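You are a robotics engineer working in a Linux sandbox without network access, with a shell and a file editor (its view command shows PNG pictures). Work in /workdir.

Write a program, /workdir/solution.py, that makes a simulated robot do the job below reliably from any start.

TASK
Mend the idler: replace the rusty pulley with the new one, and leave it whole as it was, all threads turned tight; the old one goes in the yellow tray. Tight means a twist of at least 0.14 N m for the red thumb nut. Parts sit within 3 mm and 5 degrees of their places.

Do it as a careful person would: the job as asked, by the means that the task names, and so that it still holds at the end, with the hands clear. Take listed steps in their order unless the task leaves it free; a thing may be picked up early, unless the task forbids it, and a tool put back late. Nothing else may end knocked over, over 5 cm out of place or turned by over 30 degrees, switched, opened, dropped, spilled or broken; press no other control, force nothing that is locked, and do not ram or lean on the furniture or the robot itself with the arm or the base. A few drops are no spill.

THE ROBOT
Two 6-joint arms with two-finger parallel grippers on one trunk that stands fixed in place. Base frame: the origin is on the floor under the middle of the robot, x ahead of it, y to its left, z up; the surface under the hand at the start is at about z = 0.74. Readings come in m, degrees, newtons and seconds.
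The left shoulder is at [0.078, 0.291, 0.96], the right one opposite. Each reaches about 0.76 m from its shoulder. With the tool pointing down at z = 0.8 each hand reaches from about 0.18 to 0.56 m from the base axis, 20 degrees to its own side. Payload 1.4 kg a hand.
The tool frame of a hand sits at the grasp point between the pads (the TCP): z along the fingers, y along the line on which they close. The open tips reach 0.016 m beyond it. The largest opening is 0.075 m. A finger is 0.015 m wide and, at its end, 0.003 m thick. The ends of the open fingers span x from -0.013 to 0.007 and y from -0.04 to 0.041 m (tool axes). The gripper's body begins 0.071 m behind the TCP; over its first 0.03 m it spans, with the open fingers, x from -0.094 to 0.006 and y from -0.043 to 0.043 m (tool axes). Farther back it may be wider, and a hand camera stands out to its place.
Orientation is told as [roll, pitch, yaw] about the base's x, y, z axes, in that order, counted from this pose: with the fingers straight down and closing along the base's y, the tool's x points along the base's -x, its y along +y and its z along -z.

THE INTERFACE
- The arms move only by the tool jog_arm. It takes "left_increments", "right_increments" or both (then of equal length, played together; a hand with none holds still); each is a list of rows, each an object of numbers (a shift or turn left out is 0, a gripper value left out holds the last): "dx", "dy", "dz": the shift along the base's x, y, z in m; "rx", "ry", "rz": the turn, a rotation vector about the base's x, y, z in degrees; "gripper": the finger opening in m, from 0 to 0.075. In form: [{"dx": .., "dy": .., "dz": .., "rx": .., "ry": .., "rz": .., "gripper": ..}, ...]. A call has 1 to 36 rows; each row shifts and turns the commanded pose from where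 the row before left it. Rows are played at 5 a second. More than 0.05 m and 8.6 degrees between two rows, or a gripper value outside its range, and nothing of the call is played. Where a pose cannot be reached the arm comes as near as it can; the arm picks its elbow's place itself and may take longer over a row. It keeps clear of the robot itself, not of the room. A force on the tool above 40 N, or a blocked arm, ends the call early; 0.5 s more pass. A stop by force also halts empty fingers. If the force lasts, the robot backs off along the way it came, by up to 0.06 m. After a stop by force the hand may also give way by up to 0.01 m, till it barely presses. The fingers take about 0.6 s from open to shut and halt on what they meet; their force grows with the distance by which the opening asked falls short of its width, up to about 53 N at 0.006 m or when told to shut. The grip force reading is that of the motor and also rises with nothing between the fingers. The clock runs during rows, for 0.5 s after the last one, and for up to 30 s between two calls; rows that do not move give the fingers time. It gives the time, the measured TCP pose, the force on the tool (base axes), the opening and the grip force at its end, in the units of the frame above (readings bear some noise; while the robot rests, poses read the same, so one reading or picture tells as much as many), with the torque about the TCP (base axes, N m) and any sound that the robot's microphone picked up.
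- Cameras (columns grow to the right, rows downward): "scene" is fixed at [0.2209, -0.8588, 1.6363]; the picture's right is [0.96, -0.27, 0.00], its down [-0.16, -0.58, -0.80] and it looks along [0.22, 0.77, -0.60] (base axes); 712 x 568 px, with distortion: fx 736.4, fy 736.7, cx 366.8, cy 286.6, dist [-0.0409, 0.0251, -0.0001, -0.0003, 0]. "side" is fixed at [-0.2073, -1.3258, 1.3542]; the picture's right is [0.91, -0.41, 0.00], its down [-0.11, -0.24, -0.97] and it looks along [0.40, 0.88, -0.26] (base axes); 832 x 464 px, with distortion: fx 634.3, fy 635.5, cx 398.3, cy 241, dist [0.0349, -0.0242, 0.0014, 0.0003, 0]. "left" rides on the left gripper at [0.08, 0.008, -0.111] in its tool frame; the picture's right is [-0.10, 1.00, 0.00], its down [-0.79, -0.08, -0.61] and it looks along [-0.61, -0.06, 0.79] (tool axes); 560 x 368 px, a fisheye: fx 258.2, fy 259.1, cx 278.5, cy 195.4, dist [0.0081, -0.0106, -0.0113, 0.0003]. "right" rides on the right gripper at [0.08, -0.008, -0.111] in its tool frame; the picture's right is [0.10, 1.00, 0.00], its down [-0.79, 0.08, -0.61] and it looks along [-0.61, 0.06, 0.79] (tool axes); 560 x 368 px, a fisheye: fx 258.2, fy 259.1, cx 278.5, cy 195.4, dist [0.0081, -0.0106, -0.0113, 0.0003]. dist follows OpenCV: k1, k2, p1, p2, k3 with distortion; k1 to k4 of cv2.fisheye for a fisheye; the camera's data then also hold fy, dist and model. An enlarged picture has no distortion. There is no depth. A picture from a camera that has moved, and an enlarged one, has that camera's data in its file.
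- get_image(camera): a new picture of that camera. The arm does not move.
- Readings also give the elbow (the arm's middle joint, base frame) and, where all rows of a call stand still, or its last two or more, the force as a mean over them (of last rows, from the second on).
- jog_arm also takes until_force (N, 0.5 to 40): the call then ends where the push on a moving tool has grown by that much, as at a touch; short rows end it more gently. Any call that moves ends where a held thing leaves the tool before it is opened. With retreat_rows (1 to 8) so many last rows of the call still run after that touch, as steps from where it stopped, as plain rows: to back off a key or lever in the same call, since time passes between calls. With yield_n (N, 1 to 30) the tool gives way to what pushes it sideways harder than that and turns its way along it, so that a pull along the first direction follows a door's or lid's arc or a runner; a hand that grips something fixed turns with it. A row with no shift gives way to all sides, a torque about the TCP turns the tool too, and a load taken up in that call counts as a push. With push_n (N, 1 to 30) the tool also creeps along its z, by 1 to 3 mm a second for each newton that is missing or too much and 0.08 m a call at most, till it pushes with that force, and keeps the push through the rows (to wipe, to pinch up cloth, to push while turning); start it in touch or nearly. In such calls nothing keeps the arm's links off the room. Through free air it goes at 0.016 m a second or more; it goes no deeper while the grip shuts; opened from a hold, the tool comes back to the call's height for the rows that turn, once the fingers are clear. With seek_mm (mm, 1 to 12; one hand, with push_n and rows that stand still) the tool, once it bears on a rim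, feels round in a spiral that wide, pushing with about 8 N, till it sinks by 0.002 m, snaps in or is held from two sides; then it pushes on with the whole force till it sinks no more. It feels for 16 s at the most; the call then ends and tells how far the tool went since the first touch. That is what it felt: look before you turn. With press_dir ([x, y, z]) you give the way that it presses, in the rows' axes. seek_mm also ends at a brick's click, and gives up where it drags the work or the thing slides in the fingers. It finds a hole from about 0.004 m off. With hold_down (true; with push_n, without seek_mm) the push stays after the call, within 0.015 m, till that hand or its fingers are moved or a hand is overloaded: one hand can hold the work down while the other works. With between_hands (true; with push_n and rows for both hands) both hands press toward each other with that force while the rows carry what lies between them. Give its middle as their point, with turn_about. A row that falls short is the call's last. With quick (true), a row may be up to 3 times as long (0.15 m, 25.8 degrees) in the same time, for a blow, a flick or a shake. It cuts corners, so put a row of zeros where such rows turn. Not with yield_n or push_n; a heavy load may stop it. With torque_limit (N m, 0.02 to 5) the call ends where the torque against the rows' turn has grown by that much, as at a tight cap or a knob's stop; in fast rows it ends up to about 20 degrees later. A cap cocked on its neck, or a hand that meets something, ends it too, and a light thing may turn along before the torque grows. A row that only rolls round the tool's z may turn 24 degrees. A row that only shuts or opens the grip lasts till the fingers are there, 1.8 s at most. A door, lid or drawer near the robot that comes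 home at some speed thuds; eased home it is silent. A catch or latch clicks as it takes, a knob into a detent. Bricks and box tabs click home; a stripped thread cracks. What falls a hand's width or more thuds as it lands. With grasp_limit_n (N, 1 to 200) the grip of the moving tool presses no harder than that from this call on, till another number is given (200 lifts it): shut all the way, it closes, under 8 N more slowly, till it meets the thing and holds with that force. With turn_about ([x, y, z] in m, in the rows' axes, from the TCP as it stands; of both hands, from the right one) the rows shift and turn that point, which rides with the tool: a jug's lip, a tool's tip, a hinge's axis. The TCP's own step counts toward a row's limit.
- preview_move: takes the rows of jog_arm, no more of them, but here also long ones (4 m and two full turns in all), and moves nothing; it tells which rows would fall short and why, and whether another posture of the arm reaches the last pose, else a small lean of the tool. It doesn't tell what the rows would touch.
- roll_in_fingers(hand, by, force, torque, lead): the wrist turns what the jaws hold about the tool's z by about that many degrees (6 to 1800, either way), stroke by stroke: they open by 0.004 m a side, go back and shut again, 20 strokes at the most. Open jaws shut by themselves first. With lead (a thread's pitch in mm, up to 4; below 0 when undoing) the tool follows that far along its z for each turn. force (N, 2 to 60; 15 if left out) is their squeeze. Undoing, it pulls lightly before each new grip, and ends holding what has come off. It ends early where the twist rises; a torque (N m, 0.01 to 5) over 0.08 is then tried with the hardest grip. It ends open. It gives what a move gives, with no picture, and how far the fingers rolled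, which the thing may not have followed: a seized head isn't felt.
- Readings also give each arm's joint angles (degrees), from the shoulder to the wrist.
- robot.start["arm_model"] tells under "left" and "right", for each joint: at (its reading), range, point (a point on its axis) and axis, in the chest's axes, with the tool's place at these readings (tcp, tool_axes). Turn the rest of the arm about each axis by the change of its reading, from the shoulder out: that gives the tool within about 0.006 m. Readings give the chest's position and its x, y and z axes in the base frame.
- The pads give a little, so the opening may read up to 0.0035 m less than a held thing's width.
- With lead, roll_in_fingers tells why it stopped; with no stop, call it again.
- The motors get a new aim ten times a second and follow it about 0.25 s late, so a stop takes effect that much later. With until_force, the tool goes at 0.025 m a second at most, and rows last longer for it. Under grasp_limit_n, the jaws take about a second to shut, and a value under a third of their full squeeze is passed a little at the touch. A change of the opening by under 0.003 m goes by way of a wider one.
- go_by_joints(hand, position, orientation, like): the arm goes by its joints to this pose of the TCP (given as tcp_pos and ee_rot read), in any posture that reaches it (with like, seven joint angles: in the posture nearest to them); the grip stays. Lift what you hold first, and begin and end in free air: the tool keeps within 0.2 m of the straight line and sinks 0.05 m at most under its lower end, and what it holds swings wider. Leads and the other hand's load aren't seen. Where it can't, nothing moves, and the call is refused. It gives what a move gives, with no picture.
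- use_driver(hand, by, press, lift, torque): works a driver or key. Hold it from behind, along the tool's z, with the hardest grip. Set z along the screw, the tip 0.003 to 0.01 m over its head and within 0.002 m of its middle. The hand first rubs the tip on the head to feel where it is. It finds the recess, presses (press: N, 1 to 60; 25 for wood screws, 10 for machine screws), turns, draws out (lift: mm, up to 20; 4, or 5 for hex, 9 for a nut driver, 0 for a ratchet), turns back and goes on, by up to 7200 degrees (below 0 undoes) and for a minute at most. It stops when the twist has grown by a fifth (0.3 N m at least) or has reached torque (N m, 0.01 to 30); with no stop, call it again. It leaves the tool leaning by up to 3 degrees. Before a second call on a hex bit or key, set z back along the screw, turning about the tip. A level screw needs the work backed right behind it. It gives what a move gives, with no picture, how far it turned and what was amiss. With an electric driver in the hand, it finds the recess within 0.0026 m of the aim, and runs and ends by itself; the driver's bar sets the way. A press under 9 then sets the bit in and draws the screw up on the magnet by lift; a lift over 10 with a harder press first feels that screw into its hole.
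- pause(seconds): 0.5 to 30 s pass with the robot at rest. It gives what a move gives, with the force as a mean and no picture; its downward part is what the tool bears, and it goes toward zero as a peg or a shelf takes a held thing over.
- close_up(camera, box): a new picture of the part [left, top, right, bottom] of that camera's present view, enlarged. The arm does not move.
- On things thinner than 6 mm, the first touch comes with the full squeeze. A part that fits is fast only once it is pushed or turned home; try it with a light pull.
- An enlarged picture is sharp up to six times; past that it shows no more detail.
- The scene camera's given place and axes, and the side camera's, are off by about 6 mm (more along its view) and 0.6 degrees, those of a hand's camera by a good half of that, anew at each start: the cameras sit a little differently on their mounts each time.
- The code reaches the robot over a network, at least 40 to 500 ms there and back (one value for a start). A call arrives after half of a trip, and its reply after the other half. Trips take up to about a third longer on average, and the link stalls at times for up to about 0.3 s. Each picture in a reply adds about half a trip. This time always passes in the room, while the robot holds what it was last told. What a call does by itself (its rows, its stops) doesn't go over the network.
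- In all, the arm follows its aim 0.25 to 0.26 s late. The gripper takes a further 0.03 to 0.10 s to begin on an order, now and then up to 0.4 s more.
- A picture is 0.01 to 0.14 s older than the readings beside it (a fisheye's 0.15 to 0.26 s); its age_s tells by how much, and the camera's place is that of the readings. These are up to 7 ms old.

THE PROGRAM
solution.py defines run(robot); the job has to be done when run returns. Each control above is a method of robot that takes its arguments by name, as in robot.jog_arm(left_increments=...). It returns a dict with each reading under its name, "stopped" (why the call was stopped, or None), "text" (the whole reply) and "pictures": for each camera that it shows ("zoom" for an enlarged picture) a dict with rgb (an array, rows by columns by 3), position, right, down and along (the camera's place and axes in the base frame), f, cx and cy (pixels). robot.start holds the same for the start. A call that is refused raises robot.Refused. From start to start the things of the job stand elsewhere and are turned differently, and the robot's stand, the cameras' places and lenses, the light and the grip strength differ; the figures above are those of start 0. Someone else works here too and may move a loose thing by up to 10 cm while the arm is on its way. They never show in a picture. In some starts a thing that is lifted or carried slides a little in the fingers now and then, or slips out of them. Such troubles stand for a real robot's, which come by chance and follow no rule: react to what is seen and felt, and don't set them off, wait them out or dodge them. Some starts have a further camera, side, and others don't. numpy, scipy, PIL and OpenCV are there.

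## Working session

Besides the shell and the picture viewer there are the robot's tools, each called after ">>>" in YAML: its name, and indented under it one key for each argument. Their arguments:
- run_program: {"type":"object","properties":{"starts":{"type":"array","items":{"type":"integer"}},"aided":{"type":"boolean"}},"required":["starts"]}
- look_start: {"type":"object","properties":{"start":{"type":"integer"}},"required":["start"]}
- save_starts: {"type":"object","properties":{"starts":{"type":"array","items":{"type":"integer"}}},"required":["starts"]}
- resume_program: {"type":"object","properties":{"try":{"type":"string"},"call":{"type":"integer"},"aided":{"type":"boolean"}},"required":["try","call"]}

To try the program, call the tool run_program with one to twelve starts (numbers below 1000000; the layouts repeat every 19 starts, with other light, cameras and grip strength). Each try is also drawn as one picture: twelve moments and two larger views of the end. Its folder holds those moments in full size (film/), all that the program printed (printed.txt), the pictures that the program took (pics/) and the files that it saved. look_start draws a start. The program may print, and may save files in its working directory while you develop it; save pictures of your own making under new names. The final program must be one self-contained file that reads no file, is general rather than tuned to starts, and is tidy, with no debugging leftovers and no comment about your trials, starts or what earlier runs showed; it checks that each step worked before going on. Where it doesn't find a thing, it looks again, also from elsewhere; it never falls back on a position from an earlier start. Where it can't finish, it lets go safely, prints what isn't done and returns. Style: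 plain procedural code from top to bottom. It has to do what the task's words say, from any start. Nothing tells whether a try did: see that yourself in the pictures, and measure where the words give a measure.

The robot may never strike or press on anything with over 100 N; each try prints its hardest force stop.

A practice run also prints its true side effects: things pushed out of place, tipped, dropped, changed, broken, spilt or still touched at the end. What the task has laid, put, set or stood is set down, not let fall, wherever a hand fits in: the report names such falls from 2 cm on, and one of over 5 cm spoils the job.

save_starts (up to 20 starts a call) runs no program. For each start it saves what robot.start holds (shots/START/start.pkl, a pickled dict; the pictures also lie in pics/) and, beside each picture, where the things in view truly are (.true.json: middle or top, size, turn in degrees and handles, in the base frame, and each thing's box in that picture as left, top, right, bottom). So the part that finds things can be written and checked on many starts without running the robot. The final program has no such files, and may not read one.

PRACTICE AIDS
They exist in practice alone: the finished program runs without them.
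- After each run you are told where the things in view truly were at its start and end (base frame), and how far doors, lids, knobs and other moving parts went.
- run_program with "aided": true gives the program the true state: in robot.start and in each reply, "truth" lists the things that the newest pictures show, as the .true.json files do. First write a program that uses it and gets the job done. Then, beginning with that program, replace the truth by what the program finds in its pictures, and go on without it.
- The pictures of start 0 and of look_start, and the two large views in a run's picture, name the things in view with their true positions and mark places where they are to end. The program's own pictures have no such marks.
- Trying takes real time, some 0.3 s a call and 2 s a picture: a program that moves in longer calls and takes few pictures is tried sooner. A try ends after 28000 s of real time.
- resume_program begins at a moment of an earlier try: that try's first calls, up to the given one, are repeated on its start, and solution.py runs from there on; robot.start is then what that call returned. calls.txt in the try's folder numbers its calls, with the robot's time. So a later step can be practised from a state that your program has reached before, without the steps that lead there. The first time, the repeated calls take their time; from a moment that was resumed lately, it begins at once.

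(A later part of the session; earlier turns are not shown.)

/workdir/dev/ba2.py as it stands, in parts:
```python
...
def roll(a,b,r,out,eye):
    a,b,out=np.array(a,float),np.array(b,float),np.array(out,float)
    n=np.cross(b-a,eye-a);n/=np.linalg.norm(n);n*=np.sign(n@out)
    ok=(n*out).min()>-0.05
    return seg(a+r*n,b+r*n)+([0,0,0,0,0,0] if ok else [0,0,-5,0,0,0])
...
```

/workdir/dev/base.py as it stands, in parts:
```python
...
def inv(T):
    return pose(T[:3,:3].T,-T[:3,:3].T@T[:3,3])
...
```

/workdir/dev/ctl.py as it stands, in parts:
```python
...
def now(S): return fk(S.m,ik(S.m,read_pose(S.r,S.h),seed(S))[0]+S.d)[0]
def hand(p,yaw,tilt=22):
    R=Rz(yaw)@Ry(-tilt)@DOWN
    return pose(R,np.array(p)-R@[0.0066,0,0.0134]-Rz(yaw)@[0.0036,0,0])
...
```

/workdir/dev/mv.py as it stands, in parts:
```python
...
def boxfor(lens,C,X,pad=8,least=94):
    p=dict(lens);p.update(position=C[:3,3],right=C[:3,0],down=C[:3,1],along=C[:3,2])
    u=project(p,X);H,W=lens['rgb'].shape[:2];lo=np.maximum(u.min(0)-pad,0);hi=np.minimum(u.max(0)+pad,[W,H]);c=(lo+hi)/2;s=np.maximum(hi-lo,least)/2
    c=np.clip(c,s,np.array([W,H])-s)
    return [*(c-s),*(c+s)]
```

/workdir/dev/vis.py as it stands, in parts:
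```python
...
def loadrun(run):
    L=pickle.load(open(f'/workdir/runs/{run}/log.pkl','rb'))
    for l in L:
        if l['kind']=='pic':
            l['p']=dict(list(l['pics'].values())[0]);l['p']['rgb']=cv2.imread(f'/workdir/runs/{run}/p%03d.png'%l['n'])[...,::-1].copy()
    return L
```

```bash
cd /workdir/src; cat > a_core.py <<'E'
"""Replaces the rusty pulley of the idler with the new one.

Lengths are in millimetres and angles in degrees; the robot's metres appear only where it is called.
Places are in the idler's frame: the origin is on the table under its middle, x points to the stud
with the rusty pulley and z up. Each arm learns its own joint errors from pictures of the idler.
"""
from types import SimpleNamespace

import cv2
import numpy as np
from scipy.optimize import least_squares
from scipy.spatial import ConvexHull

UP = np.array([0.0, 0.0, 1.0])
LEVEL = np.eye(3)
FINGERS_DOWN = np.diag([-1.0, 1.0, -1.0])
MOVING_JOINTS = [0, 1, 3, 4, 5, 6]
TABLE_HEIGHT = 740.0


# ---------------------------------------------------------------- geometry

def turn(vector):
    return cv2.Rodrigues(np.radians(np.asarray(vector, float)))[0]


def turn_vector(rotation):
    return np.degrees(cv2.Rodrigues(np.ascontiguousarray(rotation))[0].ravel())


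def yawed(angle):
    return turn([0, 0, angle])


def heading(vector):
    return np.degrees(np.arctan2(vector[1], vector[0]))


def wrapped(angle, period=360):
    return (angle + period / 2) % period - period / 2


def length(vector):
    return np.linalg.norm(vector, axis=-1)


def pose(rotation, place=(0, 0, 0)):
    frame = np.eye(4)
    frame[:3, :3], frame[:3, 3] = rotation, place
    return frame


def inverse(frame):
    return pose(frame[:3, :3].T, -frame[:3, :3].T @ frame[:3, 3])


def apply(frame, points):
    return np.asarray(points, float) @ frame[:3, :3].T + frame[:3, 3]


def shifted(frame, shift):
    return pose(frame[:3, :3], frame[:3, 3] + shift)


def lean(frame):
    """The angle between a frame's z and the vertical."""
    return np.degrees(np.arccos(np.clip(frame[2, 2], -1, 1)))


def rotation_from(columns):
    left, _, right = np.linalg.svd(np.array(columns, float).T)
    return left @ right


def corners(half_x, half_y, bottom, top):
    return np.array([[x, y, z] for x in (-half_x, half_x) for y in (-half_y, half_y) for z in (bottom, top)], float)


# A solid is convex and given by its faces: rows of outward normal and offset.

def block(half_x, half_y, bottom, top, radius=0.0, x=0.0):
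    angle = np.radians(np.arange(16) * 22.5)
    cos, sin = np.cos(angle), np.sin(angle)
    offset = cos * x + abs(cos) * (half_x - radius) + abs(sin) * (half_y - radius) + radius
    return np.vstack([np.c_[cos, sin, 0 * cos, offset], [0, 0, 1, top], [0, 0, -1, -bottom]])


def drum(radius, bottom, top, x=0.0):
    return block(radius, radius, bottom, top, radius, x)


def hull(points):
    return ConvexHull(points).equations * [1, 1, 1, -1]


def placed(solids, frame):
    normals = [solid[:, :3] @ frame[:3, :3].T for solid in solids]
    return [np.c_[normal, solid[:, 3] + normal @ frame[:3, 3]] for normal, solid in zip(normals, solids)]


def distance_to(solids, points):
    return np.min([(points @ solid[:, :3].T - solid[:, 3]).max(1) for solid in solids], axis=0)


def hidden(points, eye, solids):
    """Which of the points lie behind one of the solids."""
    result = np.zeros(len(points), bool)
    for solid in solids:
        outside = points @ solid[:, :3].T - solid[:, 3] + 0.4
        rate = (eye - points) @ solid[:, :3].T
        crossing = -outside / np.where(abs(rate) < 1e-9, 1e-9, rate)
        result |= np.where(rate < 0, crossing, 0).max(1) < np.where(rate >= 0, crossing, 1).min(1).clip(None, 1)
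    return result


# An outline is the edges that a thing shows to an eye: rows of point and direction.

NO_EDGE = np.zeros((0, 6))


def line(start, end, step=3.0):
    start, span = np.array(start, float), np.subtract(end, start)
    count = max(2, int(length(span) / step))
    along = (np.arange(count) + 0.5) / count
    return np.c_[start + along[:, None] * span, np.tile(span / length(span), (count, 1))]


def ring(radius, z, count, x=0.0, y=0.0, middle=0.0, span=360.0):
    angle = np.radians(middle + span * ((np.arange(count) + 0.5) / count - 0.5))
    cos, sin = np.cos(angle), np.sin(angle)
    return np.c_[x + radius * cos, y + radius * sin, z + 0 * cos, -sin, cos, 0 * cos]


def flanks(radius, bottom, top, eye, x=0.0):
    towards = eye[:2] - [x, 0]
    if length(towards) < 1.05 * radius:
        return NO_EDGE
    side = np.degrees(np.arccos(radius / length(towards)))
    feet = [yawed(heading(towards) + s * side)[:, 0] * radius + [x, 0, 0] for s in (-1, 1)]
    return np.vstack([line(foot + bottom * UP, foot + top * UP, 1.5) for foot in feet])


def rounded_edge(start, end, radius, outward, eye):
    """The silhouette of a rounded edge, where the eye sees it as one."""
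    start, end = np.array(start, float), np.array(end, float)
    normal = np.cross(end - start, eye - start)
    normal *= np.sign(normal @ outward) / length(normal)
    return line(start + radius * normal, end + radius * normal) if (normal * outward).min() > -0.05 else NO_EDGE


E
cat > b_models.py <<'E'
# ---------------------------------------------------------------- shapes

STUD_X = 30.0
STUD_TOP = 94.5
PULLEY_SEAT, BRIDGE_SEAT, NUT_SEAT = 60.0, 74.0, 83.0

IDLER_SOLIDS = [block(75, 29.9, 0, 10, 6), block(99.9, 9.6, 11.8, 30.8), block(47, 17, 11, 25, 2),
                block(49.7, 17.7, 32.4, 44.5, 6), drum(14.8, 46, 60, -STUD_X), drum(7.5, 60, 74, -STUD_X),
                drum(7.5, 46, 60, STUD_X), drum(3, 74, STUD_TOP, -STUD_X), drum(3, 60, STUD_TOP, STUD_X)]
STACK_SOLIDS = [drum(15, 60, 74, STUD_X), block(41, 11, 74, 83, 11), drum(13, 83, 97, STUD_X), drum(13, 83, 97, -STUD_X)]
IDLER_BOX = np.vstack([corners(100, 30, 0, 35), corners(40, 10, 80, 100)])


def idler_outline(eye):
    edges = [ring(1.5, 48.3, 8)]
    for s in (1, -1):
        for t in (1, -1):
            for z, up in ((13.45, -1), (29.2, 1)):
                edges.append(rounded_edge([s * 53, t * 8, z], [s * 99, t * 8, z], 2.07, [0, t, up], eye))
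                edges.append(line([s * 99.9, t * 10, z + up * 0.5], [s * 99.9, t * 10, z - up * 3], 1))
            edges.append(line([s * 99.9, t * 4.5, 31.25], [s * 99.9, t * 8.5, 31.25], 1))
            edges.append(ring(1.5, 14.3, 10, s * 66.05, t * 21))
        edges.append(rounded_edge([-66, s * 29.6, 10.2], [66, s * 29.6, 10.2], 0.3, [0, s, 1], eye))
        edges.append(rounded_edge([s * 74.6, -22, 10.2], [s * 74.6, 22, 10.2], 0.3, [s, 0, 1], eye))
        edges.append(rounded_edge([-42, s * 18.07, 32.4], [42, s * 18.07, 32.4], 0, [0, s, -1], eye))
        edges.append(rounded_edge([s * 50.1, -12, 32.4], [s * 50.1, 12, 32.4], 0, [s, 0, -1], eye))
        edges.append(rounded_edge([-42, s * 17.3, 44.3], [42, s * 17.3, 44.3], 0.8, [0, s, 1], eye))
        edges.append(rounded_edge([s * 49.3, -12, 44.3], [s * 49.3, 12, 44.3], 0.8, [s, 0, 1], eye))
        edges.append(flanks(2.95, 75, 93, eye, s * STUD_X))
        if s * eye[1] > 30:
            edges.append(line([-42, s * 18, 44.5], [42, s * 18, 44.5]))
        if s * eye[0] > 60:
            edges.append(line([s * 50, -12, 44.5], [s * 50, 12, 44.5]))
    return np.vstack(edges)


def nut_outline(eye):
    return np.vstack([ring(11.6, 14, 36), ring(11.6, 3, 36), flanks(11.9, 4, 13, eye), ring(3.75, 14, 12)])


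def pulley_outline(eye):
    near, (facing, far_side) = heading(eye), ((13.6, 0.4) if eye[2] > 7 else (0.4, 13.6))
    if 0 < eye[2] < 14:
        return np.vstack([ring(14, z, 16, middle=near, span=170) for z in (0.4, 13.6)])
    return np.vstack([ring(14.0, facing, 40), ring(7.7, facing, 24), ring(14.0, far_side, 20, middle=near, span=190)])


def bridge_outline(eye):
    edges = []
    for s in (1, -1):
        for z in (0.1, 8.9):
            edges.append(ring(10.4, z, 24, s * STUD_X, middle=90 - s * 90, span=230))
            edges.append(line([-23, s * 8.9, z], [23, s * 8.9, z]))
        edges.append(ring(4.5, 9 if eye[2] > 4.5 else 0, 12, s * STUD_X))
        edges.append(flanks(10.5, 1, 8, eye, s * STUD_X))
    return np.vstack(edges)


NUT = SimpleNamespace(name='thumb nut', outline=nut_outline, solids=[drum(11.6, 3, 14)],
                      box=corners(12, 12, 0, 14), height=14.0, width=23.8, round=True, colour='red')
PULLEY = SimpleNamespace(name='new pulley', outline=pulley_outline, solids=[drum(12, 0.5, 13.5), drum(13.8, 12.3, 13.6), drum(13.8, 0.4, 1.7)],
                         box=corners(14, 14, 0, 14), height=14.0, width=28.0, round=True, colour='grey')
RUSTY = SimpleNamespace(**{**vars(PULLEY), 'name': 'rusty pulley', 'colour': 'rust'})
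BRIDGE = SimpleNamespace(name='bridge', outline=bridge_outline, solids=[block(30, 8.8, 0, 9), drum(10.4, 0, 9, STUD_X), drum(10.4, 0, 9, -STUD_X)],
                         box=corners(40.5, 10.5, 0, 9), height=9.0, width=17.8, round=False, colour='blue')


def finger_solids(opening):
    tip = np.array([[x, y, 15] for x in (8, -5) for y in (-1, 4)])
    waist = np.array([[x, y, -14] for x in (8, -31) for y in (-1, 9)])
    root = np.array([[x, y, -70] for x in (8, -95) for y in (-1, 34)])
    return [hull((np.vstack([waist, end]) + [0, opening / 2, 0]) * [1, s, 1]) for end in (tip, root) for s in (1, -1)]


def finger_outline(opening):
    spine = np.array([[6.6, 3.94, 8], [6.61, 7.74, -13.48], [6.91, 18.61, -40]])
    pad = np.array([[5, 0, 13.44], [-4.13, 0, 13.44], [-16.61, 0.02, -0.28], [-31.67, 1.02, -17]])
    pieces = zip([*spine[:2], *pad[:3]], [*spine[1:], *pad[1:]], (0.9, 0.6, 0.8, 0.9, 0.9))
    edges = np.vstack([line(a + 0.1 * (b - a), a + share * (b - a), 1.2) for a, b, share in pieces])
    return np.vstack([(edges + [0, opening / 2, 0, 0, 0, 0]) * [1, s, 1, 1, s, 1] for s in (1, -1)])


E
cat > c_vision.py <<'E'
# ---------------------------------------------------------------- pictures

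def camera_pose(picture):
    return pose(rotation_from([picture['right'], picture['down'], picture['along']]), np.multiply(picture['position'], 1000))


def pixels(picture, points):
    """Where points, given in the camera's frame, lie in the picture."""
    flat = points[..., :2] / np.maximum(points[..., 2:], 1e-3)
    if 'dist' in picture:
        radius, k = np.maximum(length(flat), 1e-9)[..., None], picture['dist']
        if picture['model'] == 'fisheye':
            angle = np.arctan(radius)
            flat = flat / radius * angle * np.polyval([*k[3::-1], 1], angle ** 2)
        else:
            flat = flat * np.polyval([k[1], k[0], 1], np.minimum(radius, 1) ** 2)
    return flat * [picture['f'], picture.get('fy', picture['f'])] + [picture['cx'] - 0.5, picture['cy'] - 0.5]


def inside(picture, spots, margin=4):
    return (spots.min(-1) > margin) & (spots < np.subtract(picture['rgb'].shape[1::-1], margin + 1)).all(-1)


def tones(picture):
    if 'tones' not in picture:
        picture['tones'] = cv2.GaussianBlur(16 * np.sqrt(picture['rgb'].astype('f4')), (0, 0), 0.7)
    return picture['tones']


def shown_edges(picture, shape, frame, screens):
    """The edges of a shape, posed in the camera's frame, that the picture shows: points, pixels and normals."""
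    eye = inverse(frame)[:3, 3]
    edges = shape.outline(eye)
    edges = edges[~hidden(edges[:, :3], eye, shape.solids + placed(screens, inverse(frame)))]
    seen = apply(frame, edges[:, :3])
    spots = pixels(picture, seen)
    run = pixels(picture, apply(frame, edges[:, :3] + 0.1 * edges[:, 3:])) - spots
    normals = run[:, ::-1] * [1, -1] / np.maximum(length(run), 1e-9)[:, None]
    keep = inside(picture, spots) & (seen[:, 2] > 20)
    return edges[keep, :3], spots[keep], normals[keep]


def nearest_edges(picture, spots, normals, reach):
    """How far along its normal each spot lies from the best edge within reach, and how strong that is."""
    steps = np.arange(-reach - 1, reach + 1.01, 0.5)
    profile = 0
    for aside in (-1.5, 0, 1.5):
        grid = (spots + aside * normals[:, ::-1] * [-1, 1])[:, None] + steps[:, None] * normals[:, None]
        profile += cv2.remap(tones(picture), grid.astype('f4'), None, cv2.INTER_CUBIC, borderMode=cv2.BORDER_REPLICATE) / 3
    slope = length(profile[:, 2:] - profile[:, :-2])
    before, here, after, steps = slope[:, :-2], slope[:, 1:-1], slope[:, 2:], steps[2:-2]
    peaks = here * ((here >= after) & (here > before))
    best = np.arange(len(spots)), (peaks * np.exp(-0.5 * (steps / reach) ** 2)).argmax(1)
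    fraction = 0.25 * (before - after)[best] / np.minimum((before - 2 * here + after)[best], -1e-6)
    return steps[best[1]] + fraction, peaks[best]


def fit_edges(picture, shape, frame, spread, screens=(), reaches=(2.0, 1.3, 0.8, 0.5, 0.4), expected=None):
    """Refines a shape's pose in the camera's frame; gives it and the share of its edges that were found.

    The pose is held near the expected one by six spreads: shifts and turns along the shape's own axes.
    """
    expected = frame if expected is None else expected
    stiffness = np.array(spread, float) ** -2
    scale = picture['f'] / frame[2, 3]
    close = max(0.8, 0.14 * scale)
    for reach in reaches:
        reach = max(2.0, reach * scale)
        points, spots, normals = shown_edges(picture, shape, frame, screens)
        if len(points) < 20:
            return frame, 0.0
        misses, strengths = nearest_edges(picture, spots, normals, reach)
        seen = apply(frame, points)
        pull = np.c_[normals, -(normals * seen[:, :2]).sum(1) / seen[:, 2]] * (picture['f'] / seen[:, 2:]) @ frame[:3, :3]
        slopes, misses = np.c_[pull, np.radians(np.cross(points, pull))][strengths > 4], misses[strengths > 4]
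        strayed = inverse(expected) @ frame
        strayed, step = np.r_[strayed[:3, 3], turn_vector(strayed[:3, :3])], np.zeros(6)
        for width in np.geomspace(reach, max(close / 2, reach / 5), 6):
            weights = 0.3 / (width ** 2 + (misses - slopes @ step) ** 2)
            step = np.linalg.solve(slopes.T @ (weights[:, None] * slopes) + np.diag(stiffness),
                                   slopes.T @ (weights * misses) - stiffness * strayed)
        frame = frame @ pose(turn(step[3:]), step[:3])
    return frame, (abs(misses - slopes @ step) < close).sum() / len(points)


def edge_maps(picture, shrink, border):
    """How much of an edge there is at each place of the shrunk picture, for eight directions."""
    small = cv2.GaussianBlur(cv2.resize(tones(picture), None, fx=shrink, fy=shrink, interpolation=cv2.INTER_AREA), (0, 0), 0.7)
    down, across = np.gradient(small, axis=(0, 1))
    slopes = np.array([length(across * np.cos(angle) + down * np.sin(angle)) for angle in np.arange(8) * np.pi / 8])
    return np.pad((slopes - np.roll(slopes, 4, 0)).clip(0) / (slopes + 6), [(0, 0), (border, border + 1), (border, border + 1)])


def match_shape(picture, shape, guesses, within, spread, screens=(), grain=1.0, finalists=4):
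    """Slides each guessed pose across the picture by up to so many millimetres and refines the best ones."""
    shrink = min(1.0, guesses[0][2, 3] / picture['f'] / grain)
    border = int(within / grain)
    maps, ranked = edge_maps(picture, shrink, border), []
    for guess in guesses:
        _, spots, normals = shown_edges(picture, shape, guess, screens)
        if len(spots) < 20:
            continue
        cells = ((spots + 0.5) * shrink).astype(int)
        ways = np.round(np.arctan2(normals[:, 1], normals[:, 0]) * 8 / np.pi).astype(int) % 8
        score = sum(maps[way, row:row + 2 * border + 1, column:column + 2 * border + 1] for way, (column, row) in zip(ways, cells))
        _, top, _, cell = cv2.minMaxLoc(score)
        slide = (np.array(cell) - border) / shrink / picture['f'] * guess[2, 3]
        ranked.append((top / (len(spots) + 10), shifted(guess, [*slide, 0])))
    ranked.sort(key=lambda entry: -entry[0])
    reaches = np.array([2.0, 1.5, 1.0, 0.7, 0.5, 0.4]) * grain
    fits = [fit_edges(picture, shape, frame, spread, screens, reaches) for _, frame in ranked[:finalists]]
    return max(fits, key=lambda entry: entry[1], default=(guesses[0], 0.0))


def deeper(frame, depth):
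    """The same pose moved along the camera's line of sight."""
    return shifted(frame, frame[:3, 3] * depth / length(frame[:3, 3]))


E
cat > ../dev/new.py <<'E'
import glob,pickle,time
for f in sorted(glob.glob('/workdir/src/[a-y]_*.py')): exec(compile(open(f).read(),f,'exec'))
np.set_printoptions(suppress=True,linewidth=200,precision=2)
def mm(T): return pose(T[:3,:3],T[:3,3]*1000)
def overlay(p,shape,T,screens=(),k=2,full=False):
    _,u,_=shown_edges(p,shape,T,list(screens))
    if full or not len(u): lo=np.array([0,0]);hi=np.array(p['rgb'].shape[1::-1])
    else:
        c=(u.min(0)+u.max(0))/2;s=(u.max(0)-u.min(0)).max()/2+20
        lo=np.maximum(c-s,0).astype(int);hi=np.minimum(c+s,560).astype(int)
    k=500/(hi-lo).max()
    im=cv2.resize(p['rgb'][lo[1]:hi[1],lo[0]:hi[0],::-1],None,fx=k,fy=k,interpolation=cv2.INTER_CUBIC)
    im=(255*(im/255)**0.65).astype('u1')
    for a in (u-lo+0.5)*k-0.5: cv2.circle(im,tuple((a*8).astype(int).tolist()),10,(0,255,0),-1,cv2.LINE_AA,3)
    o=np.zeros((500,500,3),'u1');o[:im.shape[0],:im.shape[1]]=im[:500,:500];return o
def sheet(ims,cols,name='/workdir/m1.png',w=None):
    ims=list(ims)+[ims[0]*0]*(-len(ims)%cols)
    o=np.vstack([np.hstack(ims[i:i+cols]) for i in range(0,len(ims),cols)])
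    if w: o=cv2.resize(o,None,fx=w/o.shape[1],fy=w/o.shape[1],interpolation=cv2.INTER_AREA)
    cv2.imwrite(name,o)
def pfit(views,outline,x0,solids,reaches=(6,4,3,2,2),sd=1.0):
    x=np.array(x0,float)
    for reach in reaches:
        A=[];b=[];tot=0
        for p,T,scr in views:
            eye=inverse(T)[:3,3];E=outline(x,eye);ok=~hidden(E[:,:3],eye,solids+placed(scr,inverse(T)))
            u=pixels(p,apply(T,E[:,:3]));d=pixels(p,apply(T,E[:,:3]+.1*E[:,3:]))-u;n=np.stack([d[:,1],-d[:,0]],1)/length(d)[:,None]
            ok&=inside(p,u)
            if not ok.any(): continue
            off,st=nearest_edges(p,u[ok],n[ok],reach);tot+=ok.sum()
            Jx=np.stack([((pixels(p,apply(T,outline(x+1e-4*np.eye(len(x))[k],eye)[:,:3]))-u)*n).sum(1)[ok]/1e-4 for k in range(len(x))],1)
            A.append(Jx[st>4]);b.append(off[st>4])
        A=np.vstack(A);b=np.concatenate(b);d=np.zeros(len(x))
        for sc in np.geomspace(reach,.4,6):
            w=0.3/(sc**2+(b-A@d)**2);H=A.T@(w[:,None]*A)+np.eye(len(x))/sd**2;d=np.linalg.solve(H,A.T@(w*b)-(x-x0)/sd**2)
        x+=d
    print(x.round(2),np.sqrt(np.diag(np.linalg.inv(H))).round(2),round((np.abs(b-A@d)<.8).sum()/tot,2));return x
E
cd ../dev; cat > g4.py <<'E'
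# export old-run views for the new code
for f in 'base mv edg vis ctl'.split(): exec(open(f+'.py').read())
L=loadrun('008_start7');S=SimpleNamespace(**pickle.load(open('../runs/008_start7/state.pkl','rb')))
out=[]
for l in L:
    if l['kind']=='move': S.r=l['r']
    if l['kind']=='pic' and l['tag']!='finger':
        out.append(dict(n=l['n'],tag=l['tag'],p=l['p'],T=inv(now(S)@S.M)@S.I,M=S.M,w=S.r['left_grip_width']))
pickle.dump(out,open('g4.pkl','wb'))
E
python3 g4.py; cat > g5.py <<'E'
exec(open('new.py').read())
D={d['n']:d for d in pickle.load(open('g4.pkl','rb'))}
print({k:v for k,v in D[60]['p'].items() if k!='rgb'})
ims=[]
for n,sh in ((60,NUT),(144,NUT),(58,NUT),(159,BRIDGE),(164,BRIDGE)):
    d=D[n];M=mm(d['M']);scr=placed(finger_solids(d['w']*1000+2),inverse(M))
    R=turn([0,-22,0])@FINGERS_DOWN;H=pose(R,-R@[6.6,0,13.4]-[3.6,0,0])
    G=inverse(M)@inverse(H)@pose(LEVEL,[0,0,-2.5 if sh is NUT else -1.5])
    t=time.time();T,q=match_shape(d['p'],sh,[deeper(G,z) for z in (0,-5,5)],8,[4,4,4,6,6,1e-3 if sh.round else 4],scr,grain=0.6)
    e=inverse(G)@T;print(n,e[:3,3],turn_vector(e[:3,:3]),round(q,2),time.time()-t);ims.append(overlay(d['p'],sh,T,scr))
d=D[179];T=mm(d['T'])@pose(LEVEL,[30,0,60]);T,q=match_shape(d['p'],PULLEY,[T],8,[4,4,4,6,6,1e-3],placed([drum(3.3,14,35)],T));print(q);ims.append(overlay(d['p'],PULLEY,T))
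sheet(ims,3)
E
python3 g5.py
```

```text
{'position': array([0.38, 0.07, 0.95]), 'right': array([-0.45,  0.89,  0.04]), 'down': array([0.48, 0.21, 0.85]), 'along': array([ 0.75,  0.4 , -0.52]), 'f': 1401.7, 'cx': 221.7, 'cy': 416.7, 'age_s': 0.171}
60 [-0.41 -0.09 -2.05] [ 0.27 -0.66 -0.  ] 0.86 0.03219914436340332
144 [-0.36 -0.2  -3.69] [-0.25 -0.12  0.  ] 0.9 0.027601957321166992
58 [-0.74 -0.06 -1.89] [ 0.36 -0.47  0.  ] 0.91 0.026365280151367188
159 [-0.47 -0.05 -3.29] [-0.08  0.1   0.27] 0.65 0.042104482650756836
164 [ 0.7  -0.13 -4.03] [-0.14 -0.06  0.23] 0.61 0.044977426528930664
0.7435897435897436
```

View /workdir/m1.png

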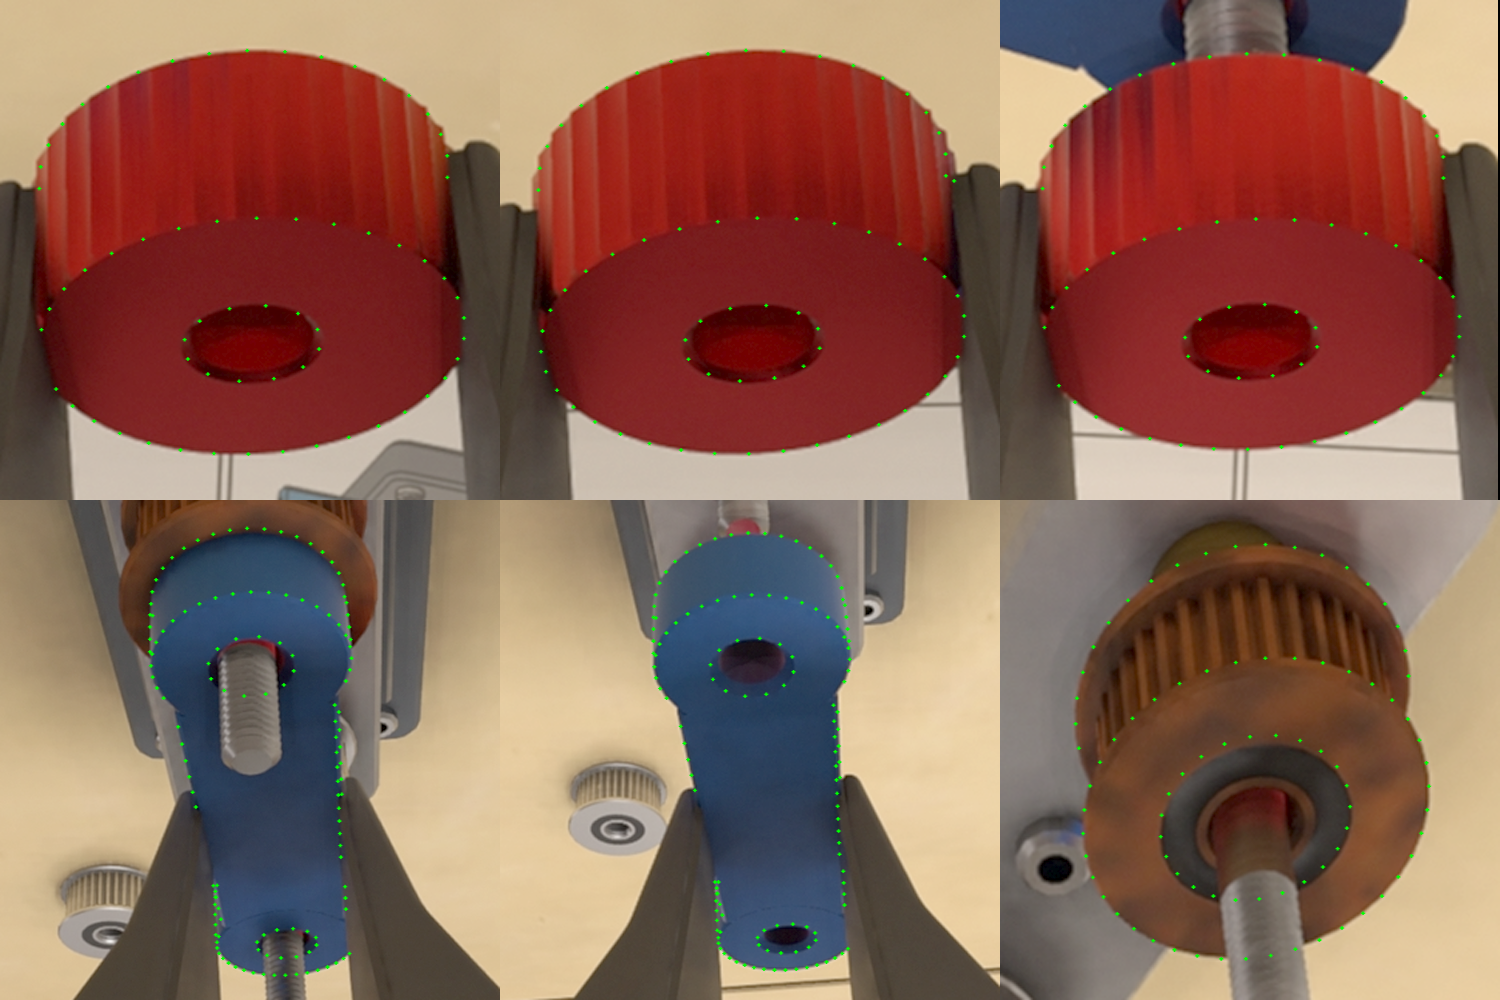

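```bash
cd /workdir/src; cat > d_motion.py <<'E'
# ---------------------------------------------------------------- arms

REST = {}
TRAVEL_HEIGHT = 120.0


class Stuck(Exception):
    """The job cannot go on."""


def new_arm(robot, side):
    start = robot.start
    arm = SimpleNamespace(robot=robot, side=side, model=start['arm_model'][side], lens=start['pictures'][side], reply=start,
                          chest=pose(rotation_from(start['chest axes']), np.multiply(start['chest position'], 1000)),
                          base=np.eye(4), offsets=np.zeros(6), views=[], knows_mount=False, load=None, grasp=None)
    arm.command = read_pose(arm)
    arm.mount = inverse(arm.command) @ camera_pose(arm.lens)
    arm.shoulder = apply(arm.chest, np.multiply(arm.model['point'][0], 1000))
    return arm


def reading(arm, name):
    return np.array(arm.reply[f'{arm.side}_{name}'])


def opening(arm):
    return 1000 * float(reading(arm, 'grip_width'))


def read_pose(arm):
    roll, pitch, yaw = reading(arm, 'ee_rot')
    return pose(yawed(yaw) @ turn([0, pitch, 0]) @ turn([roll, 0, 0]) @ FINGERS_DOWN, 1000 * reading(arm, 'tcp_pos'))


def forward(arm, joints):
    """The tool's pose in the robot's base frame at these joint angles, and its motion per radian of each."""
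    model, frame, axes, pivots = arm.model, arm.chest, [], []
    for angle, joint in zip(joints, MOVING_JOINTS):
        axis, pivot = np.divide(model['axis'][joint], length(model['axis'][joint])), np.multiply(model['point'][joint], 1000)
        axes.append(frame[:3, :3] @ axis)
        pivots.append(apply(frame, pivot))
        rotation = turn(axis * (angle - model['at'][joint]))
        frame = frame @ pose(rotation, pivot - rotation @ pivot)
    frame = frame @ pose(rotation_from(model['tool_axes']), np.multiply(model['tcp'], 1000))
    return frame, np.c_[np.cross(axes, frame[:3, 3] - pivots), axes].T


def joints_for(arm, goal):
    """Joint angles for a pose in the base frame, leaning the tool if need be, and by how much they miss it."""
    low, high = np.array(arm.model['range'])[MOVING_JOINTS].T
    low, high = np.maximum(low + 6, [-180, -180, 18, -180, -180, -180]), high - 6
    joints = reading(arm, 'joint angles')[MOVING_JOINTS].clip(low, high)
    weights = np.array([1, 1, 1, 60, 60, 60])
    for _ in range(30):
        frame, motion = forward(arm, joints)
        miss = weights * np.r_[goal[:3, 3] - frame[:3, 3], np.radians(turn_vector(goal[:3, :3] @ frame[:3, :3].T))]
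        motion = motion * weights[:, None]
        wish = motion.T @ miss
        motion[:, ((joints <= low) & (wish < 0)) | ((joints >= high) & (wish > 0))] = 0
        step = np.degrees(np.linalg.solve(motion.T @ motion + np.eye(6), motion.T @ miss))
        if abs(step).max() < 1e-3:
            break
        joints = (joints + step * min(1, 20 / abs(step).max())).clip(low, high)
    return joints, length(miss)


def reachable(arm, frame):
    return joints_for(arm, inverse(arm.base) @ frame)[1] < 0.3


def true_pose(arm, as_read):
    return arm.base @ forward(arm, joints_for(arm, as_read)[0] + arm.offsets)[0]


def tool_pose(arm):
    return true_pose(arm, read_pose(arm))


def hand_pose(point, yaw, tilt):
    """The tool's pose with the fingertips on both sides of a point, pointing down and by tilt towards yaw."""
    rotation = yawed(yaw) @ turn([0, -tilt, 0]) @ FINGERS_DOWN
    return pose(rotation, point - rotation @ [6.6, 0, 13.4] - yawed(yaw) @ [3.6, 0, 0])


def outward(arm, point):
    return heading(point - apply(arm.base, arm.shoulder))


def grip(width):
    return {'gripper': width / 1000}


def path(start, end, stride, swing=7.5):
    shift, rotation = end[:3, 3] - start[:3, 3], turn_vector(end[:3, :3] @ start[:3, :3].T)
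    count = max(1, int(np.ceil(max(length(shift) / stride, length(rotation) / swing))))
    return [pose(turn(rotation * k / count) @ start[:3, :3], start[:3, 3] + shift * k / count) for k in range(1, count + 1)]


def play(arm, steps, **options):
    """Plays poses and grip rows one after the other; tells whether they ran to their end."""
    rows, scale = [], 3 if options.get('quick') else 1
    for step in steps:
        if isinstance(step, dict):
            rows.append(dict(step))
            continue
        goal = forward(arm, joints_for(arm, inverse(arm.base) @ step)[0] - arm.offsets)[0]
        for frame in path(arm.command, goal, 48 * scale, 8.4 * scale):
            values = np.r_[(frame - arm.command)[:3, 3] / 1000, turn_vector(frame[:3, :3] @ arm.command[:3, :3].T)]
            rows.append(dict(zip(('dx', 'dy', 'dz', 'rx', 'ry', 'rz'), values.tolist())))
            arm.command = frame
    for first in range(0, len(rows), 36):
        arm.reply = arm.robot.jog_arm(**{f'{arm.side}_increments': rows[first:first + 36]}, **options)
        if arm.reply['stopped']:
            take_up_lag(arm)
            return False
    return True


def take_up_lag(arm):
    """From here on, count moves from where the tool is rather than from where it was sent."""
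    arm.command = read_pose(arm)


def go(arm, *goals, stride=35, then=()):
    stops = [true_pose(arm, arm.command), *goals]
    return play(arm, [frame for start, end in zip(stops, goals) for frame in path(start, end, stride)] + [REST, *then])


def settle(arm, goal, stride=10):
    """Goes to a pose and works off the lag of the soft joints; tells whether the tool got there."""
    for _ in range(4):
        go(arm, goal, stride=stride)
        miss = tool_pose(arm)[:3, 3] - goal[:3, 3]
        if length(miss) > 7 or (abs(miss[2]) < 0.8 and length(miss) < 1.5):
            break
        take_up_lag(arm)
    return abs(miss[2]) < 2 and length(miss) < 3


def travel(arm, goal, height=TRAVEL_HEIGHT, then=()):
    """Goes up, across and down to a pose, keeping the fingertips at least at that height on the way."""
    start = true_pose(arm, arm.command)
    raised = [shifted(frame, UP * max(0, height + 15 - frame[2, 3])) for frame in (start, goal)]
    stops = [raised[0]] * bool(raised[0][2, 3] > start[2, 3]) + [raised[1]] + [goal] * bool(raised[1][2, 3] > goal[2, 3])
    return go(arm, *stops, then=then)


def withdraw(arm):
    """Takes the arm out of the way, to its own side of the robot."""
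    place = [250, np.sign(arm.shoulder[1]) * 400, TABLE_HEIGHT + 260]
    travel(arm, arm.base @ pose(FINGERS_DOWN, place), height=200)


# ---------------------------------------------------------------- the hand's camera

def camera(arm):
    return tool_pose(arm) @ arm.mount


def overview(arm):
    return arm.robot.get_image(camera=arm.side)['pictures'][arm.side]


def close_up(arm, points, margin=5):
    """An enlarged picture of points given in the camera's frame."""
    size = np.array(arm.lens['rgb'].shape[1::-1])
    spots = pixels(arm.lens, points)
    low, high = np.clip([spots.min(0) - margin, spots.max(0) + margin], 0, size)
    half = np.maximum(high - low, 94) / 2
    middle = np.clip((low + high) / 2, half, size - half)
    box = [int(round(value)) for value in (*(middle - half), *(middle + half))]
    return arm.robot.close_up(camera=arm.side, box=box)['pictures']['zoom']


def screens(arm):
    """What the hand and its load hide, in the camera's frame."""
    load = placed(arm.load.solids, arm.grasp) if arm.load else []
    return placed(finger_solids(opening(arm) + 1.5 * bool(arm.load)) + load, inverse(arm.mount))


def find_mount(arm):
    """Finds from the open fingers' silhouette where the camera truly sits on the hand."""
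    told = inverse(arm.mount)
    picture = close_up(arm, apply(told, [[5, y, z] for y in (-50, 50) for z in (20, -30)]), margin=10)
    edges = finger_outline(opening(arm))
    fingers = SimpleNamespace(outline=lambda eye: edges, solids=[])
    guesses = [shifted(told, [0, 0, depth]) for depth in np.arange(-10, 10.1, 2)]
    frame, quality = match_shape(picture, fingers, guesses, 13, [4, 4, 4, 0.25, 0.25, 0.25], grain=0.8)
    if quality > 0.75:
        arm.mount, arm.knows_mount = inverse(frame), True
    return arm.knows_mount


E
cat > e_idler.py <<'E'
# ---------------------------------------------------------------- finding the idler

def colours(rgb):
    """How surely each pixel is red, blue, yellow or rusty, from 0 to 1."""
    red, green, blue = np.moveaxis(cv2.GaussianBlur(rgb.astype('f4'), (0, 0), 0.7), 2, 0)
    total = red + green + blue + 30

    def above(value, least, most):
        return ((value - least) / (most - least)).clip(0, 1)
    return {'red': above((red - green) / total, 0.28, 0.38), 'blue': above((blue - red) / total, 0.03, 0.13)}


def from_above(picture, image, frame, grid, height):
    """A picture's image as it would lie on a level plane; frame is the camera's pose, grid the plane's points."""
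    seen = apply(inverse(frame), grid + height * UP)
    spots = np.where(seen[..., 2:] > 0.3 * length(seen)[..., None], pixels(picture, seen), -10)
    return cv2.remap(image, spots.astype('f4'), None, cv2.INTER_LINEAR)


def level_grid(x_range, y_range, cell):
    x, y = np.meshgrid(np.arange(*x_range, cell), np.arange(*y_range, cell))
    return np.dstack([x, y, 0 * x]).astype(float)


def spot_idler(picture):
    """The place in the base frame where two red nuts stand over a blue rail, and how well it matches."""
    cell, grid = 3, level_grid((150, 750), (-650, 650), 3)
    masks, frame = colours(picture['rgb']), camera_pose(picture)
    nuts, bridge, rail = (from_above(picture, masks[colour], frame, grid, TABLE_HEIGHT + height)
                          for colour, height in (('red', 91), ('blue', 80), ('blue', 24)))
    nuts, bridge, rail = (cv2.blur(layer, (size, size)) for layer, size in ((nuts, 7), (bridge, 5), (rail, 5)))
    best = (0.0, np.eye(4))
    for yaw in range(0, 180, 4):
        def at(layer, x):
            return np.roll(layer, np.round(-x * yawed(yaw)[:2, 0] / cell).astype(int), (1, 0))
        ends = [sum(at(rail, s * x) for x in (66, 78, 90)) / 3 for s in (-1, 1)]
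        score = np.sqrt(at(nuts, STUD_X) * at(nuts, -STUD_X)) * (0.2 + ends[0] + ends[1] + bridge)
        score[length(grid[..., :2] - [60, 0]) > 640] = 0
        _, top, _, (column, row) = cv2.minMaxLoc(score)
        if top > best[0]:
            best = (top, pose(yawed(yaw), grid[row, column] + TABLE_HEIGHT * UP))
    return best


def see_idler(arm, stack, rough=False):
    """The idler's pose in the frame of the hand's camera, or None; stack is what sits on its studs."""
    idler = SimpleNamespace(outline=idler_outline, solids=IDLER_SOLIDS + stack)
    guess, spread = inverse(camera(arm)), [10, 10, 10, 3.5, 3.5, 3.5]
    picture = close_up(arm, apply(guess, IDLER_BOX), margin=20 if rough else 6)
    frame, quality = (guess, 0) if rough else fit_edges(picture, idler, guess, spread, screens(arm))
    if quality < 0.75:
        guesses = [deeper(guess @ pose(turn([roll, pitch, yaw])), depth) for roll in (-4, 0, 4) for pitch in (-4, 0, 4)
                   for yaw in (-6, -3, 0, 3, 6) for depth in (-16, -8, 0, 8, 16)]
        frame, quality = max((frame, quality), match_shape(picture, idler, guesses, 30, spread, screens(arm), 1.4, 8), key=lambda entry: entry[1])
    return frame if quality > 0.6 else None


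def learn(arm, idler):
    """Adds a view of the idler to those from which the arm's joint errors and the idler's place are reckoned."""
    arm.views.append((joints_for(arm, read_pose(arm))[0], inverse(arm.mount @ idler)))
    first = forward(arm, arm.views[0][0])[0] @ inverse(arm.views[0][1])

    def idler_in_base(values):
        return pose(yawed(heading(first[:, 0]) + values[9]), [*(first[:2, 3] + values[6:8]), TABLE_HEIGHT + values[8]])

    def misfit(values):
        errors = [inverse(idler_in_base(values) @ tool) @ forward(arm, joints + values[:6])[0] for joints, tool in arm.views]
        return np.concatenate([np.r_[error[:3, 3] / 0.8, turn_vector(error[:3, :3]) / 0.15] for error in errors]
                              + [values / [2, 2, 2, 2, 2, 2, 30, 30, 2, 6]])
    values = least_squares(misfit, np.full(10, 0.01), diff_step=None, x_scale=1.0).x
    arm.offsets, arm.base = values[:6], inverse(idler_in_base(values))


def study_idler(arm, stack):
    """Looks at the idler from afar and then from three sides, and so learns the arm's errors."""
    yaw, away = outward(arm, np.zeros(3)), length(apply(arm.base, arm.shoulder)[:2])
    for side in (0, 25, -25):
        if not arm.knows_mount:
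            travel(arm, hand_pose(200 * UP - yawed(yaw)[:, 0] * max(away - 270, 0), yaw + side, 0), 190, [grip(75), REST])
            find_mount(arm)
    travel(arm, hand_pose(170 * UP - yawed(yaw)[:, 0] * 70, yaw, 12), 160)
    if not arm.knows_mount:
        return False
    score, found = spot_idler(overview(arm))
    if score > 0.3 and length(apply(arm.base, found[:3, 3])) < 80:
        arm.base = min(inverse(found), inverse(found @ pose(yawed(180))), key=lambda base: length(turn_vector(base[:3, :3] @ arm.base[:3, :3].T)))
    for side, tilt, back, height in ((0, 15, 50, 150), (-45, 22, 30, 135), (45, 22, 30, 135), (0, 30, 20, 130), (20, 10, 60, 140)):
        if len(arm.views) < 4:
            go(arm, hand_pose(height * UP - yawed(yaw + side)[:, 0] * back, yaw + side, tilt))
            idler = see_idler(arm, stack, rough=not arm.views)
            if idler is not None:
                learn(arm, idler)
    return len(arm.views) >= 3


E
cat > ../dev/t1.py <<'E'
exec(open('new.py').read())
import json
for i in range(19):
    r=pickle.load(open(f'../shots/{i}/start.pkl','rb'))
    t=json.load(open(f'../shots/{i}/pics/000_scene.true.json'));t=t if isinstance(t,list) else t['things']
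    b=[x for x in t if x['name']=='idler bridge' and 'centre' in x][0];s=''
    for c,p in r['pictures'].items():
        sc,T=spot_idler(p);s+=' | %s %.2f d%3.0f y%3.0f'%(c[:2],sc,length(T[:2,3]-np.array(b['centre'][:2])*1000),wrapped(heading(T[:,0])-b['yaw'],180))
    print(i,s)
E
cd ../dev; time python3 t1.py
```

```text
0  | sc 2.25 d 13 y  2 | ri 0.01 d525 y-58 | le 0.01 d 19 y 58 | si 1.63 d 44 y  2
1  | sc 2.77 d 12 y -2 | ri 0.02 d205 y-26 | le 0.06 d 38 y 58 | si 1.58 d 10 y  2
2  | sc 2.48 d  6 y  2 | ri 0.03 d167 y  6 | le 0.11 d 18 y 58 | si 2.17 d  6 y  2
3  | sc 2.81 d 16 y -2 | ri 0.02 d155 y-26 | le 1.17 d 26 y -2 | si 2.67 d 11 y  2
4  | sc 2.43 d  5 y -2 | ri 0.00 d 23 y-58 | le 0.03 d 26 y 70 | si 2.25 d 12 y  2
5  | sc 2.42 d  2 y -2 | ri 0.03 d161 y -6 | le 0.00 d481 y-90 | si 2.74 d  9 y  2
6  | sc 2.68 d 17 y  2 | ri 1.89 d 22 y -2 | le 0.00 d394 y 58 | si 0.21 d  1 y -2
7  | sc 2.14 d  9 y  2 | ri 0.02 d534 y-58 | le 1.07 d  5 y -2 | si 1.39 d  7 y  2
8  | sc 2.37 d 15 y  2 | ri 1.15 d 40 y -2 | le 0.04 d 22 y 58 | si 1.83 d  6 y  2
9  | sc 2.62 d 18 y -2 | ri 1.98 d 26 y  2 | le 0.11 d 45 y 58 | si 2.66 d  5 y  2
10  | sc 2.26 d 17 y -2 | ri 2.21 d 24 y -2 | le 0.00 d478 y-90 | si 2.51 d  5 y  2
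11  | sc 2.55 d  2 y  2 | ri 0.01 d122 y-14 | le 2.11 d 30 y -2 | si 2.16 d 25 y  2
12  | sc 2.60 d  6 y -2 | ri 0.00 d 49 y 74 | le 0.00 d481 y-90 | si 2.83 d 10 y  2
13  | sc 2.73 d 22 y  2 | ri 1.80 d 14 y -6 | le 0.04 d220 y-22 | si 2.38 d  4 y -2
14  | sc 2.70 d 14 y  1 | ri 2.69 d 59 y  5 | le 1.81 d 16 y -7 | si 1.54 d 24 y  1
15  | sc 2.77 d 14 y  2 | ri 2.12 d 22 y  2 | le 0.01 d223 y-26 | si 1.49 d 30 y  2
16  | sc 2.39 d 18 y  2 | ri 0.00 d543 y 70 | le 0.03 d 25 y 58 | si 2.62 d 15 y -2
17  | sc 2.85 d 11 y  2 | ri 0.87 d 12 y  2 | le 0.00 d488 y-90 | si 2.85 d  9 y  2
18  | sc 2.58 d 26 y  2 | ri 0.03 d140 y-26 | le 0.00 d488 y-90 | si 2.67 d  7 y -2
real	0m13.013s
user	0m12.662s
sys	0m0.356s
```

```bash
cd /workdir/src; sed -i 's/np.full(10, 0.01), diff_step=None, x_scale=1.0)/np.zeros(10))/' e_idler.py; cat > ../dev/wrap.py <<'E'
import pickle,time,os,traceback
np.set_printoptions(suppress=True,linewidth=200,precision=2)
LOG=[];NP=[0]
class Proxy:
    def __init__(s,robot): s._r=robot;s.start=robot.start;s.Refused=robot.Refused;s.n=0
    def __getattr__(s,name):
        def call(**kw):
            r=getattr(s._r,name)(**kw);s.n+=1
            e=dict(kind=name,call=s.n,kw=kw,r={k:v for k,v in r.items() if k!='pictures'})
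            for c,p in r.get('pictures',{}).items():
                NP[0]+=1;p['id']=NP[0];cv2.imwrite('p%03d.png'%NP[0],p['rgb'][...,::-1]);e['p']={k:v for k,v in p.items() if k!='rgb'}
            LOG.append(e)
            if r.get('stopped'): print('  [call %d t%.0f] STOP'%(s.n,r['time_s']),r['stopped'])
            for k,v in r.items():
                if v and ('sound' in k or 'heard' in k): print('  [call %d t%.0f] SOUND'%(s.n,r['time_s']),v)
            return r
        return call
def note(kind,**kw): LOG.append(dict(kind=kind,**kw))
def show(a,t=''):
    e=read_pose(a);print(t,'c%d t%.0f'%(a.robot.n,a.reply['time_s']),'lag',(e-a.command)[:3,3].round(1),turn_vector(e[:3,:3]@a.command[:3,:3].T).round(1),'F',reading(a,'ft_force'),'T',reading(a,'wrist_torque'),'w %.1f'%opening(a),reading(a,'gripper_force'))
def guarded(f):
    def run(robot):
        t=time.process_time()
        try: f(Proxy(robot))
        except Exception: print(traceback.format_exc())
        finally: pickle.dump(LOG,open('log.pkl','wb'));print('cpu %.0f s, pics %d'%(time.process_time()-t,NP[0]))
    return run
E
cat > ../dev/x1.py <<'E'
def see_held(arm):
    guess=inverse(arm.mount)@arm.grasp;p=close_up(arm,apply(guess,arm.load.box*1.3),12)
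    T,q=match_shape(p,arm.load,[deeper(guess,z) for z in (0,-5,5)],9,[4,4,4,6,6,1e-3],placed(finger_solids(opening(arm)+1.5),inverse(arm.mount)),0.6)
    e=inverse(guess)@T;print('held',e[:3,3],turn_vector(e[:3,:3]),round(q,2));arm.grasp=arm.mount@T
def see_nut(arm,x,z,stack):
    I=see_idler(arm,stack);guess=I@pose(LEVEL,[x,0,z]);p=close_up(arm,apply(guess,NUT.box*1.3),10)
    T,q=match_shape(p,NUT,[guess],7,[3,3,3,3,3,1e-3],screens(arm),0.6);N=inverse(I)@T
    print('nut',N[:3,3],turn_vector(N[:3,:3]),round(q,2));return N[2,3]
def arc(n,a0,a1,dz=0,step=20):
    k=int(np.ceil(abs(a1-a0)/step));return [hand_pose(n+UP*dz*i/k,a0+(a1-a0)*i/k,22) for i in range(1,k+1)]
@guarded
def run(robot):
    print('workdir visible',os.path.exists('/workdir/dev/x1.py'),os.getcwd())
    arms=[new_arm(robot,s) for s in ('left','right')]
    sc,I=spot_idler(robot.start['pictures']['scene'])
    if I[1,0]<0: I=I@pose(yawed(180))
    for a in arms: a.base=inverse(I)
    arm,other=arms if I[1,3]>0 else arms[::-1]
    withdraw(other);print(study_idler(arm,STACK_SOLIDS),arm.offsets,inverse(arm.base)[:3,3]);show(arm)
    az=outward(arm,np.zeros(3))
    for dy,t,h in ((-65,22,108),(-30,30,108),(0,22,108),(35,15,108),(65,22,108)):
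        go(arm,hand_pose(h*UP,az+dy,t));I=see_idler(arm,STACK_SOLIDS);print((I@camera(arm))[:3,3])
        for x in (30,-30):
            p=close_up(arm,apply(I,corners(18,15,70,100)+[x,0,0]));note('multi',id=p['id'],I=I,screens=screens(arm))
    n=np.array([30,0,85.5]);az=outward(arm,n);A=55
    go(arm,hand_pose(n+25*UP,az-A,22),then=[grip(36)]);go(arm,hand_pose(n,az-A,22),stride=10);play(arm,[grip(0),REST]);show(arm,'grip')
    for a in range(2,21,2): play(arm,[hand_pose(n,az-A+a,22)]);show(arm,'undo %d'%a)
    z=0;lead=2*A/360
    play(arm,arc(n,az-A+20,az+A,lead)+[REST],quick=True)
    while z<6.6:
        z+=lead
        play(arm,[grip(36),REST]+arc(n+z*UP,az+A,az-A)+[REST],quick=True)
        play(arm,[grip(0),REST]+arc(n+z*UP,az-A,az+A,lead)+[REST],quick=True)
    show(arm,'free');arm.load=NUT;arm.grasp=inverse(tool_pose(arm))@pose(LEVEL,[30,0,89.6])
    go(arm,hand_pose(n+30*UP,az+A,22),stride=4);show(arm,'up');see_held(arm)
    stack=STACK_SOLIDS[:2]+STACK_SOLIDS[3:]
    now=tool_pose(arm)@arm.grasp
    hover=pose(yawed(heading(now[:,0])),[30,0,97])@inverse(arm.grasp)
    for k in range(4):
        pre=shifted(pose(yawed(2)@hover[:3,:3],hover[:3,3]),10*UP+4*yawed(az)[:,1])
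        go(arm,pre,shifted(hover,4*UP),hover,stride=6)
        I=see_idler(arm,stack);N=inverse(I)@inverse(arm.mount)@arm.grasp;e=N[:3,3]-[30,0,97];print('hover err',e,lean(N));show(arm)
        if length(e[:2])<0.3 and abs(e[2])<1: break
        hover=shifted(hover,-e)
    for dz in (3,6,8,10,12):
        go(arm,shifted(hover,-dz*UP),stride=3);show(arm,'down %d'%dz)
    see_held(arm);I=see_idler(arm,stack);print((inverse(I)@inverse(arm.mount)@arm.grasp)[:3,3])
    play(arm,[grip(36),REST]);arm.load=None
    z=see_nut(arm,30,89.5,stack)-83
    pickle.dump({k:v for k,v in vars(arm).items() if k!='robot'},open('arm.pkl','wb'));print('STATE at call',robot.n)
    for k in range(12):
        go(arm,hand_pose(n+z*UP,az+A,22))
        play(arm,[grip(0),REST,hand_pose(n+(z-2)*UP,az+A,22)]+arc(n+(z-2)*UP,az+A,az-A,-lead)+[REST],quick=True);show(arm,'in')
        play(arm,[grip(36),REST]+arc(n+z*UP,az-A,az+A)+[REST],quick=True)
        if k%2: z=see_nut(arm,30,83+z,stack)-83
    pickle.dump({k:v for k,v in vars(arm).items() if k!='robot'},open('arm2.pkl','wb'));print('STATE2 at call',robot.n,z)
E
cat > ../dev/mk.sh <<'E'
#!/bin/bash
cd /workdir; cat src/[a-y]_*.py dev/wrap.py "$@" > solution.py; python3 -c "import ast;ast.parse(open('solution.py').read())"
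E
chmod +x ../dev/mk.sh; ../dev/mk.sh dev/x1.py
```

```text
(no output)
```

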